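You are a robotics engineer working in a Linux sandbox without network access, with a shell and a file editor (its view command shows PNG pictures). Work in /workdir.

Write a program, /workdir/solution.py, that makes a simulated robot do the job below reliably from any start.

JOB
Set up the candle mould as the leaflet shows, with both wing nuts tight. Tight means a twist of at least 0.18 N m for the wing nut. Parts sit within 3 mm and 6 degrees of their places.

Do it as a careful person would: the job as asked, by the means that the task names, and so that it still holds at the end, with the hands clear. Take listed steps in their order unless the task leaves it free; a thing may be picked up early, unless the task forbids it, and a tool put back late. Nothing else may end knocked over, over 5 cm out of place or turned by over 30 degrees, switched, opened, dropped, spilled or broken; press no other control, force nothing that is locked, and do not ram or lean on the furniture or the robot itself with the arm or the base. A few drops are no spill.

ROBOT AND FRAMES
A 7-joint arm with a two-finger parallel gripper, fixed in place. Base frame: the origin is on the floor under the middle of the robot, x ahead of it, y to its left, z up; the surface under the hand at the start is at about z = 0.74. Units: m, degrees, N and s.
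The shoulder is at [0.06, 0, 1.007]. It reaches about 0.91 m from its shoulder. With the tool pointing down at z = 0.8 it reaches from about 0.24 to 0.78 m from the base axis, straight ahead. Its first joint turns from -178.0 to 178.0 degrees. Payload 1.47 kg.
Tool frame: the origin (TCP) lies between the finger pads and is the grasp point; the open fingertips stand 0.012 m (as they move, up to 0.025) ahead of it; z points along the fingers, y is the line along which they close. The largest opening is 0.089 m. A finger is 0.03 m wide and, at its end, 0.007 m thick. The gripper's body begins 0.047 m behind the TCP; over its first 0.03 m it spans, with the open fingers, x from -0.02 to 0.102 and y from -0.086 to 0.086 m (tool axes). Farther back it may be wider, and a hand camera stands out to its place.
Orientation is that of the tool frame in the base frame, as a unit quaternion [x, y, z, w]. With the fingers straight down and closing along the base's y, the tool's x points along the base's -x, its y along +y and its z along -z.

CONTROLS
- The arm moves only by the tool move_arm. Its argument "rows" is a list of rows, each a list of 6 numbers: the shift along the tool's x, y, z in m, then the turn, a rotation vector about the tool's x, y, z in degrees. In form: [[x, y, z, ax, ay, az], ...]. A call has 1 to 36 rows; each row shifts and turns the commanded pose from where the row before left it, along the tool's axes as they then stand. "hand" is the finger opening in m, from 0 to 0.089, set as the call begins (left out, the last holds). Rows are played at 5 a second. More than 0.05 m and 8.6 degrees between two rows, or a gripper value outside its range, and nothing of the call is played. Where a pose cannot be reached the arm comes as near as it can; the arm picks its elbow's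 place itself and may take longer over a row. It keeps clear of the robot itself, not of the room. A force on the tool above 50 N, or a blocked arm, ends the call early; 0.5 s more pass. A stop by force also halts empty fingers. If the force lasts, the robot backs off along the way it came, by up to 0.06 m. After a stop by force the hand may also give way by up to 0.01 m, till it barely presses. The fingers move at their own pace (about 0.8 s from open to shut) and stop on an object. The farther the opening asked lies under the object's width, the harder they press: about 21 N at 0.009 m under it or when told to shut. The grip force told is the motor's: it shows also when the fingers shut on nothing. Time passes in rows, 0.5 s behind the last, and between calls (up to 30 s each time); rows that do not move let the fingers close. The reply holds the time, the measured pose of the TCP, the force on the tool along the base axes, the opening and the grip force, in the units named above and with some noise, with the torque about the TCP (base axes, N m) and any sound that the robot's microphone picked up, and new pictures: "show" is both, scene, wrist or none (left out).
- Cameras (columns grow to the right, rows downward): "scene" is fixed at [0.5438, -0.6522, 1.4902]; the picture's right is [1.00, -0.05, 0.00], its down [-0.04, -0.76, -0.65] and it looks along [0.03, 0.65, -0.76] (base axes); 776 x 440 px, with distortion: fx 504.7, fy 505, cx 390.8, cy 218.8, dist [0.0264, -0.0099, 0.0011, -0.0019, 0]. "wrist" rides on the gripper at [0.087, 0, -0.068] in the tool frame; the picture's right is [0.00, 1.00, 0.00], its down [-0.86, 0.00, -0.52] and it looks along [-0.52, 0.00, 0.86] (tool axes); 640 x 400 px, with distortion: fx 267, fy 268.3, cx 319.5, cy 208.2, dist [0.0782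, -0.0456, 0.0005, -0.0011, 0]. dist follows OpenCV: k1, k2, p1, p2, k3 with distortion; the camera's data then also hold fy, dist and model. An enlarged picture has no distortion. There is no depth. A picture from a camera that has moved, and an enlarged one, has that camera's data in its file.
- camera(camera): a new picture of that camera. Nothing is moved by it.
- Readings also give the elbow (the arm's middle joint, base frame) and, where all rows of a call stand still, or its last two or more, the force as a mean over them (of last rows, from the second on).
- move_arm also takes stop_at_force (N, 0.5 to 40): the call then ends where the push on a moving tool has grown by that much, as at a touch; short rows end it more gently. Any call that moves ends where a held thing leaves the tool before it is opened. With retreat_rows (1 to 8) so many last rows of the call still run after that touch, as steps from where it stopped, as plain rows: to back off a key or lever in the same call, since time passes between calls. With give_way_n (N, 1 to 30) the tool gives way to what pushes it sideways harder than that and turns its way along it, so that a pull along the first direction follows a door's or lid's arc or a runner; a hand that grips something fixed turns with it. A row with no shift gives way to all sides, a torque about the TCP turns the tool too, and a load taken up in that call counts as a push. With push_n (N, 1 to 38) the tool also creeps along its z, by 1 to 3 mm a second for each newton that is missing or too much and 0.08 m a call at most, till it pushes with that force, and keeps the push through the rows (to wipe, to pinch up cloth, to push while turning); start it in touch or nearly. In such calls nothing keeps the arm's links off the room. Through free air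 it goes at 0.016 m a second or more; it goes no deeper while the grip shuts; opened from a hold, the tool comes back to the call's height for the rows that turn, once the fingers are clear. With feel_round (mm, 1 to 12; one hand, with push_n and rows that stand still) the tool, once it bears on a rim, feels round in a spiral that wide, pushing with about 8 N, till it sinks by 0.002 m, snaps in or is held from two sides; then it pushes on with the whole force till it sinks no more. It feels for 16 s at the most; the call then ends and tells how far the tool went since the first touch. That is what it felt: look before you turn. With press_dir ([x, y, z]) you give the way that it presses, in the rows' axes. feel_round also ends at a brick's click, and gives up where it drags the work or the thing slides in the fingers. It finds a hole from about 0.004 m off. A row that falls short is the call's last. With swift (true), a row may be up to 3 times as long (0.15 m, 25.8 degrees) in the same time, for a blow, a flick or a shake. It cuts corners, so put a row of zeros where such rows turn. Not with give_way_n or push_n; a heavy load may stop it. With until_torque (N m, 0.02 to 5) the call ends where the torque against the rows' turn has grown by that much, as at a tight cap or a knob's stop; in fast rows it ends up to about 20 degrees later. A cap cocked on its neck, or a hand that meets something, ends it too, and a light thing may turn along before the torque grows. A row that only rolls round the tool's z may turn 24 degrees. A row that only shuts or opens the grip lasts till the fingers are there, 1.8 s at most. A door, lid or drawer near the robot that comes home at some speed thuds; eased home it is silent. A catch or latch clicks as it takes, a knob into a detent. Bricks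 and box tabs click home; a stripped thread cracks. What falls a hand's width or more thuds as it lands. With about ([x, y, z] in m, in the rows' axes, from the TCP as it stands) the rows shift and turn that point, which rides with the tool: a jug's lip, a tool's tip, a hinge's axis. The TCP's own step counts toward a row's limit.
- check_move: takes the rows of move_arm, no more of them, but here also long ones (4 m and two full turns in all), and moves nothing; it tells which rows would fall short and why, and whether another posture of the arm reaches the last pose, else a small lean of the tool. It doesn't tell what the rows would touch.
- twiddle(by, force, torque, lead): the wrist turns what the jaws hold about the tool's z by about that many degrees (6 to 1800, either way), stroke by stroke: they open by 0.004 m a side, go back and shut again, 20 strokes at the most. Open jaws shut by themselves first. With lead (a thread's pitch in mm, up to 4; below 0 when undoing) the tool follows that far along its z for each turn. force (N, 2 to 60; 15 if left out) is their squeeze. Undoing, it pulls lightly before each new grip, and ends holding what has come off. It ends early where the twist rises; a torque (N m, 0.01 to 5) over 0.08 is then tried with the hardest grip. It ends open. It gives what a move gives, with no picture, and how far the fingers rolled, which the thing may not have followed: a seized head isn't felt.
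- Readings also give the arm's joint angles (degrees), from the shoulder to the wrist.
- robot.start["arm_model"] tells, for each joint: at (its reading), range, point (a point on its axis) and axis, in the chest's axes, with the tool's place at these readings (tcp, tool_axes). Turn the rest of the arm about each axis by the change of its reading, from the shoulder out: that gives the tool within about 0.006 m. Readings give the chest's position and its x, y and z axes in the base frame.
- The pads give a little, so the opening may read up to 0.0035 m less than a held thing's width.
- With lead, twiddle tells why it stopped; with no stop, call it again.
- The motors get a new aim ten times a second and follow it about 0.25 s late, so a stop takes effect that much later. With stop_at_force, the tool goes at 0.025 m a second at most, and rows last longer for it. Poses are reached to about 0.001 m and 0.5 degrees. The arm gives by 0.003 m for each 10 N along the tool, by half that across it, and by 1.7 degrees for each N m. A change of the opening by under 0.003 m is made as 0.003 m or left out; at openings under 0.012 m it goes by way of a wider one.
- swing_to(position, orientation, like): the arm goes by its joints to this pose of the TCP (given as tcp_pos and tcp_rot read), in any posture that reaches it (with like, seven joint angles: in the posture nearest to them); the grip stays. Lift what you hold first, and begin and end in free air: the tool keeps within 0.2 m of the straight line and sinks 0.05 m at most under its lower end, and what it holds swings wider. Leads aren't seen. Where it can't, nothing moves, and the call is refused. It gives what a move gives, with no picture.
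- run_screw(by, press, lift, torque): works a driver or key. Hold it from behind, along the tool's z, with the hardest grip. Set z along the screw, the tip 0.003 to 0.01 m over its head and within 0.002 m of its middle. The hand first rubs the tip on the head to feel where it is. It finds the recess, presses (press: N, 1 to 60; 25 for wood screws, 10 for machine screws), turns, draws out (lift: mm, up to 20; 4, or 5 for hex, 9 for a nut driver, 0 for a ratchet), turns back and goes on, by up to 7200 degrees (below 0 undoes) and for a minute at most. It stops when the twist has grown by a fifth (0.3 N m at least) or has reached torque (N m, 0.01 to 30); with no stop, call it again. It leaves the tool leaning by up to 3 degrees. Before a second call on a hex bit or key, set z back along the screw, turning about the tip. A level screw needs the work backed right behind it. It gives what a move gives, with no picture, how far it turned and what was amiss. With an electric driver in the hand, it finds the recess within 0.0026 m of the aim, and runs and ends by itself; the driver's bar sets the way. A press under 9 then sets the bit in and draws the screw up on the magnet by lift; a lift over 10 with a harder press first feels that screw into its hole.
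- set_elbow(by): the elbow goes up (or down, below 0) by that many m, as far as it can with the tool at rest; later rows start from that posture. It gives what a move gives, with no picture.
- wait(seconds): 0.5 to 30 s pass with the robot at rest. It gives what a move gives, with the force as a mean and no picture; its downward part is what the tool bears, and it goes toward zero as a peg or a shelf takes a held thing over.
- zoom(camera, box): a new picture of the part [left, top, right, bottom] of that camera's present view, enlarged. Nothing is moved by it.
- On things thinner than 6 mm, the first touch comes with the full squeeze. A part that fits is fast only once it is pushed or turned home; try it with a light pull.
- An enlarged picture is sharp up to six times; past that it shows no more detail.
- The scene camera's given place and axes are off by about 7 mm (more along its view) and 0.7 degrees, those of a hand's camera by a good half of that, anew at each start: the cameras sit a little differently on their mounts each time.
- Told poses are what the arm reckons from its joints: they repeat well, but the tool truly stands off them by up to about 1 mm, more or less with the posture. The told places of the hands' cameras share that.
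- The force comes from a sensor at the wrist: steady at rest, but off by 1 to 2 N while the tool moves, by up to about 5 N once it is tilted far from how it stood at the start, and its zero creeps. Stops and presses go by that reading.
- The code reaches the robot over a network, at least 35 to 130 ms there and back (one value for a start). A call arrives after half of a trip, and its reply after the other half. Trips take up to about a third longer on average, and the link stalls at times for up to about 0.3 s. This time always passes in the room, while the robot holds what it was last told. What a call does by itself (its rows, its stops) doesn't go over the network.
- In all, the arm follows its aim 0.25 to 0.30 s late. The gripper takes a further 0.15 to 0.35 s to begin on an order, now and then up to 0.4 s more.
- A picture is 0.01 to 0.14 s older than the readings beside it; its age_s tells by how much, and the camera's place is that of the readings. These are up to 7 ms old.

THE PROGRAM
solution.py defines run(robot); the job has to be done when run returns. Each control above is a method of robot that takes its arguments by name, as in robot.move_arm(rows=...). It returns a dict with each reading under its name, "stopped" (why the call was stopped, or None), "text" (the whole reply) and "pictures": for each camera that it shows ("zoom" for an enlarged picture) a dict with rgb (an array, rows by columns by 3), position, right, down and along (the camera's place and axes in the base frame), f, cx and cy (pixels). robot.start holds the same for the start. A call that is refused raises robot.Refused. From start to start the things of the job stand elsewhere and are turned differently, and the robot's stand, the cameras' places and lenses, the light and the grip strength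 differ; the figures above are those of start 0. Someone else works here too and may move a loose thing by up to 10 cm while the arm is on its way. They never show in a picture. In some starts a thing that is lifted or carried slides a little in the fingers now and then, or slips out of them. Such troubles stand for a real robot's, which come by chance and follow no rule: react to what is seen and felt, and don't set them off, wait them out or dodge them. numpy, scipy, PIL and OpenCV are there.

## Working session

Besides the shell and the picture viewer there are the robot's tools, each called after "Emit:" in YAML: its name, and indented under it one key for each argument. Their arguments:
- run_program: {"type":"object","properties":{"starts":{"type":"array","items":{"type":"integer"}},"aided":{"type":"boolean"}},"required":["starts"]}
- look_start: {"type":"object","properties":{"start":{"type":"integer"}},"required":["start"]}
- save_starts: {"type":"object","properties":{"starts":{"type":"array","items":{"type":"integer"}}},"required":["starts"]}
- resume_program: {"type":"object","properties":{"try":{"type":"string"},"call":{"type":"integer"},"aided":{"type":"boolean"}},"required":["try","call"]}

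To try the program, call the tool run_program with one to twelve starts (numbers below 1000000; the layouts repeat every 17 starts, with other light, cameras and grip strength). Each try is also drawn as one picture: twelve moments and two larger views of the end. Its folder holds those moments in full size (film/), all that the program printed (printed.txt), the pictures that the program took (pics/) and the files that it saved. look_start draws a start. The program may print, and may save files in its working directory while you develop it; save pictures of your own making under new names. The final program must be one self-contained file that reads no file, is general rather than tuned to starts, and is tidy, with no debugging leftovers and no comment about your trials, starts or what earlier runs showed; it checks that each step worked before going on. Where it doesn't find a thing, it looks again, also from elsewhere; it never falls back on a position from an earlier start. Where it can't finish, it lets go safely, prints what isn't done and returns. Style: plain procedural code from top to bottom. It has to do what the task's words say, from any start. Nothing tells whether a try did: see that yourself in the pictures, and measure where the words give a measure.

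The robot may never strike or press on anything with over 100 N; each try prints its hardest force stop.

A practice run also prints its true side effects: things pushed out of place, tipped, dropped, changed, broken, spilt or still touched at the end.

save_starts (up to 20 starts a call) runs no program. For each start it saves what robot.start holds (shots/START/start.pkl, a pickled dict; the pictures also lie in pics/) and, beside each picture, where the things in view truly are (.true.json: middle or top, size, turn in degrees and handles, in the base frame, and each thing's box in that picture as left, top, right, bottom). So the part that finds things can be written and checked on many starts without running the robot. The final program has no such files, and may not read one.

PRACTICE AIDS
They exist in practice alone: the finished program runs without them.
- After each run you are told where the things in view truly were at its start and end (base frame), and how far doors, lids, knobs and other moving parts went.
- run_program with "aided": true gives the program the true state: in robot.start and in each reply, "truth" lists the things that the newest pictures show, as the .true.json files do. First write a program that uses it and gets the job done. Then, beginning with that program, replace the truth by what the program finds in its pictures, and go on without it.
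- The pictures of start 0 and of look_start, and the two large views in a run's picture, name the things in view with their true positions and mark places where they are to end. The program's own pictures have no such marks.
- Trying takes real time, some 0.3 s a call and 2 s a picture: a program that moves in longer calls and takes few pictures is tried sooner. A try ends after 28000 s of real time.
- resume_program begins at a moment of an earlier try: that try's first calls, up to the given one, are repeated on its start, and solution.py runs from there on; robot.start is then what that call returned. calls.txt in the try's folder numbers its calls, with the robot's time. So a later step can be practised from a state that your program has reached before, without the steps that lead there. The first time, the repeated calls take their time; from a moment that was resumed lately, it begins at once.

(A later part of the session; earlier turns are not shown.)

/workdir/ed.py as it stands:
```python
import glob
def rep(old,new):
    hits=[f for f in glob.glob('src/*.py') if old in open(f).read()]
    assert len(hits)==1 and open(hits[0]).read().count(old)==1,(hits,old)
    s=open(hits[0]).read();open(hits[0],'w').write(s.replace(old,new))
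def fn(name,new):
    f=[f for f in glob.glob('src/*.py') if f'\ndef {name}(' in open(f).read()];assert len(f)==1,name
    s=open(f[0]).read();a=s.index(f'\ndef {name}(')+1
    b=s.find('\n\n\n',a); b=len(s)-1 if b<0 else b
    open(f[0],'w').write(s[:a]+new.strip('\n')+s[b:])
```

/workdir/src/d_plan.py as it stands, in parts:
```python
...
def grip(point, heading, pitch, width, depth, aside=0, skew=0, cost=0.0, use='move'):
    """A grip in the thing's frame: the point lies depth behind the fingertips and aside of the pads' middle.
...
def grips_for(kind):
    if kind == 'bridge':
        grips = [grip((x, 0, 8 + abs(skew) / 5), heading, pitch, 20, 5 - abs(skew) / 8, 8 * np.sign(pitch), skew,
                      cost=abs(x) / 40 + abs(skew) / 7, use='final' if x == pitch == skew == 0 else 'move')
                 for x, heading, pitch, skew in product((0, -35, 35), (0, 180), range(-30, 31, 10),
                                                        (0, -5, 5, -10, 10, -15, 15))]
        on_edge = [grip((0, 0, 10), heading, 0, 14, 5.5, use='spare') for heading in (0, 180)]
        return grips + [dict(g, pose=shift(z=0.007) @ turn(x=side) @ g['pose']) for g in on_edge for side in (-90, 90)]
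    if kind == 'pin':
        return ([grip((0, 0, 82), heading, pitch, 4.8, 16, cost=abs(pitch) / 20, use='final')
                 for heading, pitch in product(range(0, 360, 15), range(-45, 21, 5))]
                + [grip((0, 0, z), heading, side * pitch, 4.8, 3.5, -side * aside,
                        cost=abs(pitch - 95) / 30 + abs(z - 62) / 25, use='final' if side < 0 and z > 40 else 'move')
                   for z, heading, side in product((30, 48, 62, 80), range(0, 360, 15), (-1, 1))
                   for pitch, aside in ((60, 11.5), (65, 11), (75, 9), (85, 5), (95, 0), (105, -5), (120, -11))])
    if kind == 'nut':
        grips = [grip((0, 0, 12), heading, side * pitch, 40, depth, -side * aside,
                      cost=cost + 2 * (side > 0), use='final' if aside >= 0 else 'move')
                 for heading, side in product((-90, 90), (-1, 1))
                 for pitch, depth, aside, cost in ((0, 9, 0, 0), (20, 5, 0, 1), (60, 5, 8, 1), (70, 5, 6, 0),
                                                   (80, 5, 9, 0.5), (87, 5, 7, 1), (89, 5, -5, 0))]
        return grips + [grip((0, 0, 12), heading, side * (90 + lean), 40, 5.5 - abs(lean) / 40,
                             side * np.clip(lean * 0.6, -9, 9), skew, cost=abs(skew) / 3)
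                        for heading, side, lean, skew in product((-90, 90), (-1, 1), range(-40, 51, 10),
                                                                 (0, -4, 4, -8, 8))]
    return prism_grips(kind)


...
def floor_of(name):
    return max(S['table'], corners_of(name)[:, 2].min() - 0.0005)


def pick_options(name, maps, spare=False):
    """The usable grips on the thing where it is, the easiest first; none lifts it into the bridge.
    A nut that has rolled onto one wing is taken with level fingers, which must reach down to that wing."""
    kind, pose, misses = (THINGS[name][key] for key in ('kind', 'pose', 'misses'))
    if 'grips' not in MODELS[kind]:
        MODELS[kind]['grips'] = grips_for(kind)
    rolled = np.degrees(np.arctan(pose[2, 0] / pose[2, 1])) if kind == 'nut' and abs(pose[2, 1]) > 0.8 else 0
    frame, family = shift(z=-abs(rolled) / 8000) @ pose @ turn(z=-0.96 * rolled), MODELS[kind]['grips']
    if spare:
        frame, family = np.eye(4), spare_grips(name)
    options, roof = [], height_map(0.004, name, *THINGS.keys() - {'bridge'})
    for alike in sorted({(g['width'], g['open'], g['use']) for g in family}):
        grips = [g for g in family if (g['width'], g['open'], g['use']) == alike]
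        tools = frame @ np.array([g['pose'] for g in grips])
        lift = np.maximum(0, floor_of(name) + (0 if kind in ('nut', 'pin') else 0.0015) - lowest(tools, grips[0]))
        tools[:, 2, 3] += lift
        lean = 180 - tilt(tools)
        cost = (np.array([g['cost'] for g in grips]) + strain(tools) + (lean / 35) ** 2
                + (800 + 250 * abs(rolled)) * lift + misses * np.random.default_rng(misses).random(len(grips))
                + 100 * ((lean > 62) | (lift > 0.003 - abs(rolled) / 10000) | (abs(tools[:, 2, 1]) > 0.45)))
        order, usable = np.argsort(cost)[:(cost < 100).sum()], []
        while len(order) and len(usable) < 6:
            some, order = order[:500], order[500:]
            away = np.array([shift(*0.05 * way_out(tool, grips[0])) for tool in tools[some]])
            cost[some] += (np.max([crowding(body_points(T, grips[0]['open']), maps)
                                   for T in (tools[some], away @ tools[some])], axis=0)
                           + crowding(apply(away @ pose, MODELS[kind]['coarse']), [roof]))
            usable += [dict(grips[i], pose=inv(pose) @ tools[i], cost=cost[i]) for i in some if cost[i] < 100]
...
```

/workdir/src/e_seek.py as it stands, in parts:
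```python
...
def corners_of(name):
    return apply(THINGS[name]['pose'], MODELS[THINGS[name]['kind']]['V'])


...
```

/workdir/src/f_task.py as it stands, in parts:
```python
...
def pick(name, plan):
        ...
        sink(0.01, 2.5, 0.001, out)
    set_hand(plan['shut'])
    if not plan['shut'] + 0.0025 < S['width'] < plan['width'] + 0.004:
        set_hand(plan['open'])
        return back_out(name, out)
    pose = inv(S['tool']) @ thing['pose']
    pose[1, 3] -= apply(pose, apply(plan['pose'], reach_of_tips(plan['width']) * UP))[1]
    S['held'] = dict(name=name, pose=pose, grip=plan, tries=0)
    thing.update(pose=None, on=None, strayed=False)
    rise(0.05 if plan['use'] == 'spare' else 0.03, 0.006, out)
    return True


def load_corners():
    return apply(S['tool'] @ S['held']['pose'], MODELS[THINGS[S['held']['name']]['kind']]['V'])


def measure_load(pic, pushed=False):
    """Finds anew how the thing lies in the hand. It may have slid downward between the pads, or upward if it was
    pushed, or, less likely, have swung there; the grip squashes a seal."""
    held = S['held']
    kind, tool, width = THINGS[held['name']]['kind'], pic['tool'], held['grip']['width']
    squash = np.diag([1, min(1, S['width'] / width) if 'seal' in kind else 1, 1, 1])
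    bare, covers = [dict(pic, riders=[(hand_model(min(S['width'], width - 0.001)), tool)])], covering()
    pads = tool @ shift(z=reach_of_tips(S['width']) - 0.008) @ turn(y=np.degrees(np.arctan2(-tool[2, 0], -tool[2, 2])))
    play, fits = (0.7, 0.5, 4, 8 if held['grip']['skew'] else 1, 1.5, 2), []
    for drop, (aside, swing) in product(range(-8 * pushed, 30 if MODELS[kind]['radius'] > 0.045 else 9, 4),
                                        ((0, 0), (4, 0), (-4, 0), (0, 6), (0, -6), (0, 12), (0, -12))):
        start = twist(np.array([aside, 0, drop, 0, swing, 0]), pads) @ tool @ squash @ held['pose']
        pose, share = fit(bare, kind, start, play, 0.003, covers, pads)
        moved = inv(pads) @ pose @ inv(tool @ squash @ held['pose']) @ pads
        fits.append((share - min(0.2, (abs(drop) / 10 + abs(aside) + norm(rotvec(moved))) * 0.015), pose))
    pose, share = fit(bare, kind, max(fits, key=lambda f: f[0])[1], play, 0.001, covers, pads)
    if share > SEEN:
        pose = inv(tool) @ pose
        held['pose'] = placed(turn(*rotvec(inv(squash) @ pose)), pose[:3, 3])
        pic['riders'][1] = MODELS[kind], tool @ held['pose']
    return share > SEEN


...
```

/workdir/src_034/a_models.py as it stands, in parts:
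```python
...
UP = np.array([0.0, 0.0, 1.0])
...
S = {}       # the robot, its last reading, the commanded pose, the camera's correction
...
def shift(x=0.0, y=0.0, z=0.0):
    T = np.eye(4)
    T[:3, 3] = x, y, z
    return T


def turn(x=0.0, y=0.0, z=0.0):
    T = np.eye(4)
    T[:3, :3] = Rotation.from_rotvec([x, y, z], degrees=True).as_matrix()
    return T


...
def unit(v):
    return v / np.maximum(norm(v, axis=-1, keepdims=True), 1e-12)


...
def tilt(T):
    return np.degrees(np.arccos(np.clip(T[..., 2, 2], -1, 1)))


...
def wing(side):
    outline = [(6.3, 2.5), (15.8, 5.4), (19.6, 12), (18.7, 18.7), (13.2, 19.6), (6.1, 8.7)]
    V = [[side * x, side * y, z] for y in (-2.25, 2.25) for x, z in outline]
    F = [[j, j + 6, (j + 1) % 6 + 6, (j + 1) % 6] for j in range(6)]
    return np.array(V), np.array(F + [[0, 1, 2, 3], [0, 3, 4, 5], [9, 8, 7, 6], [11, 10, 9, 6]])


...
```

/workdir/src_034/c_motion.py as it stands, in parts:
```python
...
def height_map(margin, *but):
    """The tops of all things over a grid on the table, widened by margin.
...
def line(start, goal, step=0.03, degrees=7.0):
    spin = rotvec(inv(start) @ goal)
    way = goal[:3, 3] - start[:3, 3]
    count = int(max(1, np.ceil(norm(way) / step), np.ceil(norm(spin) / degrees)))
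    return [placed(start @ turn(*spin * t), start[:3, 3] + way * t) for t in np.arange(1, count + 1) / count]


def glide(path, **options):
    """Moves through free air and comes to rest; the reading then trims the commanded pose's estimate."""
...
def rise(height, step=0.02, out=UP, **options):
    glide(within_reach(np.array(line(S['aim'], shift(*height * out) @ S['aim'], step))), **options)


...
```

```bash
cd /workdir && cat > e_tmp.py <<'EOF'
from ed import *
rep("""    thing.update(pose=None, on=None, strayed=False)
    rise(""","""    thing.update(pose=None, on=None, strayed=False)
    if name == 'bridge':
        level_bridge()
    rise(""")
rep('''def measure_load(pic, pushed=False):''','''def level_bridge():
    """Raises the low end of a bridge that lies aslant on the mould, so that it does not bind on its stud."""
    pose, P = S['tool'] @ S['held']['pose'], load_corners()
    if P[:, 2].min() > S['table'] + 0.1 and tilt(pose) < 15:
        top = P[P[:, 2].argmax()]
        level = shift(*top) @ turn(*unit(np.cross(pose[:3, 2], UP)) * tilt(pose)) @ shift(*-top)
        glide(line(S['aim'], level @ S['aim'], 0.003))


def measure_load(pic, pushed=False):''')
EOF
python3 e_tmp.py && python3 mkres.py 037_start303 14 6 0; grep -n "" runs/037_start303/calls.txt | sed -n 414,419p
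```

```text
call 36 None
414:414 870.0 s set_elbow
415:415 872.6 s move_arm
416:416 872.7 s zoom
417:417 876.4 s move_arm
418:418 876.5 s zoom
419:419 877.6 s move_arm
```

Emit:
resume_program:
  try: "037_start303"
  call: 416
  aided: true

```text
start 303: the program ran to its end; ended at 975 s after 42 calls; force stops 0; side effects: none; picture: runs/038_start303/film.png
truly, at the start (base frame, m): round seal middle [0.58, -0.3, 0.752], turned -164.0 degrees; round mould tube middle [0.655, 0.342, 0.78], turned 164.0 degrees; wick pin middle [0.497, 0.195, 0.797], turned 61.0 degrees; square seal middle [0.489, 0.01, 0.752], turned -18.0 degrees; square mould tube middle [0.572, 0.183, 0.78], turned -168.0 degrees; wick pin middle [0.473, 0.152, 0.797], turned 61.0 degrees; six-sided seal middle [0.661, -0.261, 0.752], turned 36.0 degrees; six-sided mould tube middle [0.662, 0.189, 0.78], turned -120.0 degrees; wick pin middle [0.449, 0.108, 0.797], turned 61.0 degrees; wick bridge middle [0.716, -0.048, 0.747], turned -98.0 degrees; wing nut middle [0.367, -0.275, 0.748], turned -18.0 degrees; wing nut middle [0.491, -0.46, 0.748], turned -151.0 degrees; pin block middle [0.473, 0.152, 0.748], turned -119.0 degrees; mould base middle [0.605, -0.05, 0.81], turned -90.0 degrees
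truly, at the end (base frame, m): round seal middle [0.604, 0.018, 0.768], turned 123.0 degrees; round mould tube middle [0.605, 0.019, 0.811], turned -33.0 degrees; wick pin middle [0.602, -0.118, 0.821], turned -46.0 degrees; square seal middle [0.603, -0.05, 0.767], turned 89.0 degrees; square mould tube middle [0.603, -0.051, 0.811], turned -1.0 degrees; wick pin middle [0.603, -0.05, 0.821], turned 29.0 degrees; six-sided seal middle [0.602, -0.118, 0.767], turned -151.0 degrees; six-sided mould tube middle [0.602, -0.118, 0.811], turned 149.0 degrees; wick pin middle [0.605, 0.019, 0.821], turned -21.0 degrees; wick bridge middle [0.601, -0.051, 0.872], turned 90.0 degrees; wing nut middle [0.367, -0.275, 0.748], turned -18.0 degrees; wing nut middle [0.491, -0.46, 0.748], turned -151.0 degrees; mould base middle [0.603, -0.05, 0.81], turned -91.0 degrees; pin block middle [0.473, 0.151, 0.748], turned -119.0 degrees
trying again: the bridge slipped out of the fingers
trying again: the bridge does not sit right
(['bridge', 'first nut', 'second nut'], ['first nut', 'second nut'])
calls 42 pics 16 cpu 25 time 974.5 ['bridge', 'first nut', 'second nut'] [0, 0]
```

```bash
cd /workdir && cat runs/038_start303/log.txt | cut -c1-230 | sed -n 1,22p; sed -n 1,60p dbg.py | cut -c1-170
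```

```text
   2  874.2  < travel T[581.6  17.1 948.9] tilt175.0 yaw1.9 = None z948.4 err[-0.7 -0.2 -0.4] F[0.0, 0.1, -0.5] w0.0 g15.8 J[-6, 7, 9, 112, -1, 54, 0]
   3  874.2  refresh round seal pic1 share 0.52 d[-0.4  0.1  0.1] r[ 0. -0.  0.] T[605.1  17.9 755.6] tilt0.2 yaw-80.4 NOW [605.1  17.9 755.6]
   3  874.2  refresh round tube pic1 share 0.91 d[ 2.2 -0.4 -0.8] r[-1.5 -1.5 -0. ] T[607.3  17.2 771.3] tilt2.3 yaw-130.7 NOW [607.3  17.2 771.3]
   3  874.2  refresh round tube pic1 share 0.90 d[ 0.   0.  -0.1] r[ 0.   0.1 -0.3] T[607.3  17.3 771.3] tilt2.2 yaw-131.0 NOW [607.3  17.3 771.3]
   3  874.2  < look_over round tube = True [0.0023 -0.0003 2.1362]
   3  874.2  > pick bridge {'width': 0.02, 'cost': 1.812, 'total': 6.556}final>seat
   4  878.0    < travel T[602.7 -53.9 943.6] tilt173.1 yaw-90.0 = None z944.6 err[-0.4 -0.2  0.9] F[-0.1, 0.0, -0.3] w0.036 g0.1 J[-6, 15, -1, 101, 8, 63, 77]
   5  878.0    refresh bridge pic2 share 0.91 d[ 0.2 -0.2 -0. ] r[-0.   0.  -0.1] T[603.5 -50.8 865.8] tilt6.9 yaw-90.1 NOW [603.5 -50.8 865.8]
   5  878.0    refresh bridge pic2 share 0.91 d[ 0.  0. -0.] r[-0.  0.  0.] T[603.5 -50.8 865.8] tilt6.9 yaw-90.1 NOW [603.5 -50.8 865.8]
   7  881.1    < sink 0.0300 6 0.0050 [   0.    0. 1000.] = False z893.6 err[-0.5 -0.1  0.1] F[0.0, -0.1, -0.4] w0.036 g0.1 J[-6, 18, -1, 106, 9, 55, 77]
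   8  882.5    < set_hand 0.0080 = None z893.5 err[-0.4 -0.1 -0. ] F[0.7, -0.1, -0.4] w0.0203 g21.0 J[-6, 18, -1, 106, 9, 55, 77]
  10  884.5    !! stopped in row 3: the held thing left the tool; the commanded pose is now the measured one ['stopped in row 3: the held thing left the tool; the commanded pose is now the measured one']
  11  887.1  PRINT trying again: the bridge slipped out of the fingers
  11  887.1  > recover bridge
  12  890.6    < travel T[ 500.    0. 1050.] tilt180.0 yaw0.0 = None z1050.6 err[0.2 0.1 0.5] F[-0.1, -0.3, 0.0] w0.0 g16.8 J[-1, -7, 1, 111, 0, 76, 0]
  12  890.6    > seek bridge
  13  893.0      < travel T[581.3 -51.9 973.4] tilt170.0 yaw-5.7 = None z973.1 err[ 0.1  0.  -0.2] F[-0.3, 0.1, 0.1] w0.0 g17.2 J[-4, 3, -1, 115, 0, 52, 0]
  15  897.6      < travel T[ 565.5 -189.6  921.9] tilt135.0 yaw74.3 = None z922.0 err[ 0.1 -0.4  0. ] F[0.2, 0.2, -0.9] w0.0 g16.9 J[-36, 27, 0, 94, 41, 81, -126]
  17  905.5      < travel T[593.   86.2 921.9] tilt135.0 yaw-85.7 = None z922.7 err[0.  0.3 0.6] F[0.2, 0.4, 0.7] w0.0 g17.2 J[41, 28, -19, 95, -33, 77, 121]
  19  908.4      < travel T[505.8  65.2 909.1] tilt130.0 yaw-50.7 = None z909.4 err[-0.2 -0.7  0.3] F[0.1, -0.1, 0.8] w0.0 g17.1 J[45, -1, -18, 139, -67, 54, 125]
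  20  908.4      < hints [pic3 pic4 pic5 pic6] bridge arr = [[601.1 -51.7 871.4] [553.  -49.3 750. ] [ 645.6 -184.2  740. ] [715.6  75.8 740. ]] 
  21  927.0      < travel T[ 579.4  -49.6 1088.1] tilt170.0 yaw-5.5 = None z1088.5 err[-0.1  0.1  0.3] F[-0.1, 0.0, -0.3] w0.0 g17.7 J[38, 0, -43, 99, 0, 70, 0]


# ================= debugging wrapper (not part of the final program)
import pickle as _pk, time as _tm, traceback as _tb, os as _os
np.set_printoptions(suppress=True, precision=2, linewidth=200)
_TR = [None]; _L = open('log.txt', 'w'); _N = [0, 0]; _PICS = []; _depth = [0]
def _log(*a):
    print(f"{_N[1]:4d} {S.get('reply', {}).get('time', 0):6.1f}", '  ' * _depth[0], *a, file=_L, flush=True)
def _fmt(a):
    if isinstance(a, np.ndarray) and a.shape == (4, 4): return f"T{(a[:3,3]*1e3).round(1)} tilt{tilt(a):.1f} yaw{np.degrees(np.arctan2(a[1,0],a[0,0])):.1f}"
    if isinstance(a, np.ndarray): return str((a * 1e3).round(1)) if a.size < 5 else 'arr'
    if isinstance(a, dict):
        return ('pic%d' % a['n']) if 'image' in a else str({k: (round(float(v), 3)) for k, v in a.items() if k in ('cost', 'total', 'width')}) + a.get('use', '') + ('>sea
    if isinstance(a, (list, tuple)): return '[' + ' '.join(_fmt(b) for b in a[:4]) + ']'
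    if isinstance(a, (float, np.floating)): return f'{a:.4f}'
    return str(a)
def _wrap(name, after=None, enter=True):
    f = globals()[name]
    def g(*a, **k):
        if enter: _log('>', name, *map(_fmt, a))
        _depth[0] += enter
        try: r = f(*a, **k)
        finally: _depth[0] -= enter
        if after: _log('<', name, *([] if enter else map(_fmt, a)), '=', _fmt(r), after(r, *a))
        return r
    globals()[name] = g
def _state(*a):
    r = S['reply']
    return f"z{S['tool'][2,3]*1e3:.1f} err{((S['tool']-S['aim'])[:3,3]*1e3).round(1)} F{r['ft_force']} w{S['width']} g{r['grip_force']} J{[int(v) for v in r['joint angles
_pr = picture_record
def picture_record(view, tool, riders):
    p = _pr(view, tool, riders); p['n'] = _N[0]; _N[0] += 1; p['draw'] = view['rgb'][:, :, ::-1].copy()
    _os.makedirs('v', exist_ok=True); cv2.imwrite(f"v/{p['n']:03d}.jpg", p['draw'])
    _PICS.append(dict(n=p['n'], view={k: (cv2.imencode('.png', v)[1] if k == 'rgb' else v) for k, v in view.items()}, tool=tool, width=S['width'], held=S['held'] and dict
    return p
def _draw(pic, kind, pose, col, covers=[]):
    for u in visible_edges(pic, MODELS[kind], pose, covers)[1]: pic['draw'][int(round(u[1])), int(round(u[0]))] = col
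    cv2.imwrite(f"v/{pic['n']:03d}.jpg", pic['draw'], [cv2.IMWRITE_JPEG_QUALITY, 92])
_fit = fit; _last = [None]
def fit(pics, kind, pose, *a, **k):
    r = _fit(pics, kind, pose, *a, **k); _last[0] = (pics, kind, pose, *r); return r
def _showfit(*a):
    pics, kind, p0, p1, share = _last[0]
    _draw(pics[-1], kind, p1, (0, 255, 255) if share > SEEN else (0, 0, 255), [])
    return f"pic{pics[-1]['n']} share {share:.2f} d{((p1-p0)[:3,3]*1e3).round(1)} r{rotvec(p1@inv(p0)).round(1)} {_fmt(p1)}"
def _truth(name):
    key = name.split()[-1]
    return ' TRUE ' + ' '.join(f"{(np.array(t['centre'])*1e3).round(0)}" for t in (_TR[0] or []) if key in t['name'] and 'centre' in t)
_rf = refresh
def refresh(name, pics, *a):
    r = _rf(name, pics, *a); _log('refresh', name, _showfit(), 'NOW', (THINGS[name]['pose'][:3,3]*1e3).round(1)); return r
_wrap('measure_load', lambda r, pic, *a: _showfit() + (f" held {(S['held']['pose'][:3,3]*1e3).round(1)} vs plan {((S['held']['pose']-inv(S['held']['grip']['pose']))[:3,3]
_wrap('inspect', lambda r, name, p: _showfit() + (' -> ' + _fmt(THINGS[name]['pose']) if r else '') + _truth(name), False); _wrap('see_nut', _showfit)
for _n in ('sink', 'set_hand', 'travel'): _wrap(_n, _state, False)
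for _n in ('pick', 'run_down', 'tighten'): _wrap(_n, lambda *a: '')
_wrap('look_over', lambda r, name: _fmt(list(seat_error(name))) if THINGS[name]['pose'] is not None else '', False)
_wrap('centre_on_stud', _showfit, False)
_wrap('find_base', lambda *a: f"{_fmt(THINGS['base']['pose'])} mount {((apply(S['mount_error'],LENS)-LENS)*1e3).round(1)} {rotvec(S['mount_error'])}")
_pp = print
def print(*a, **k):
```

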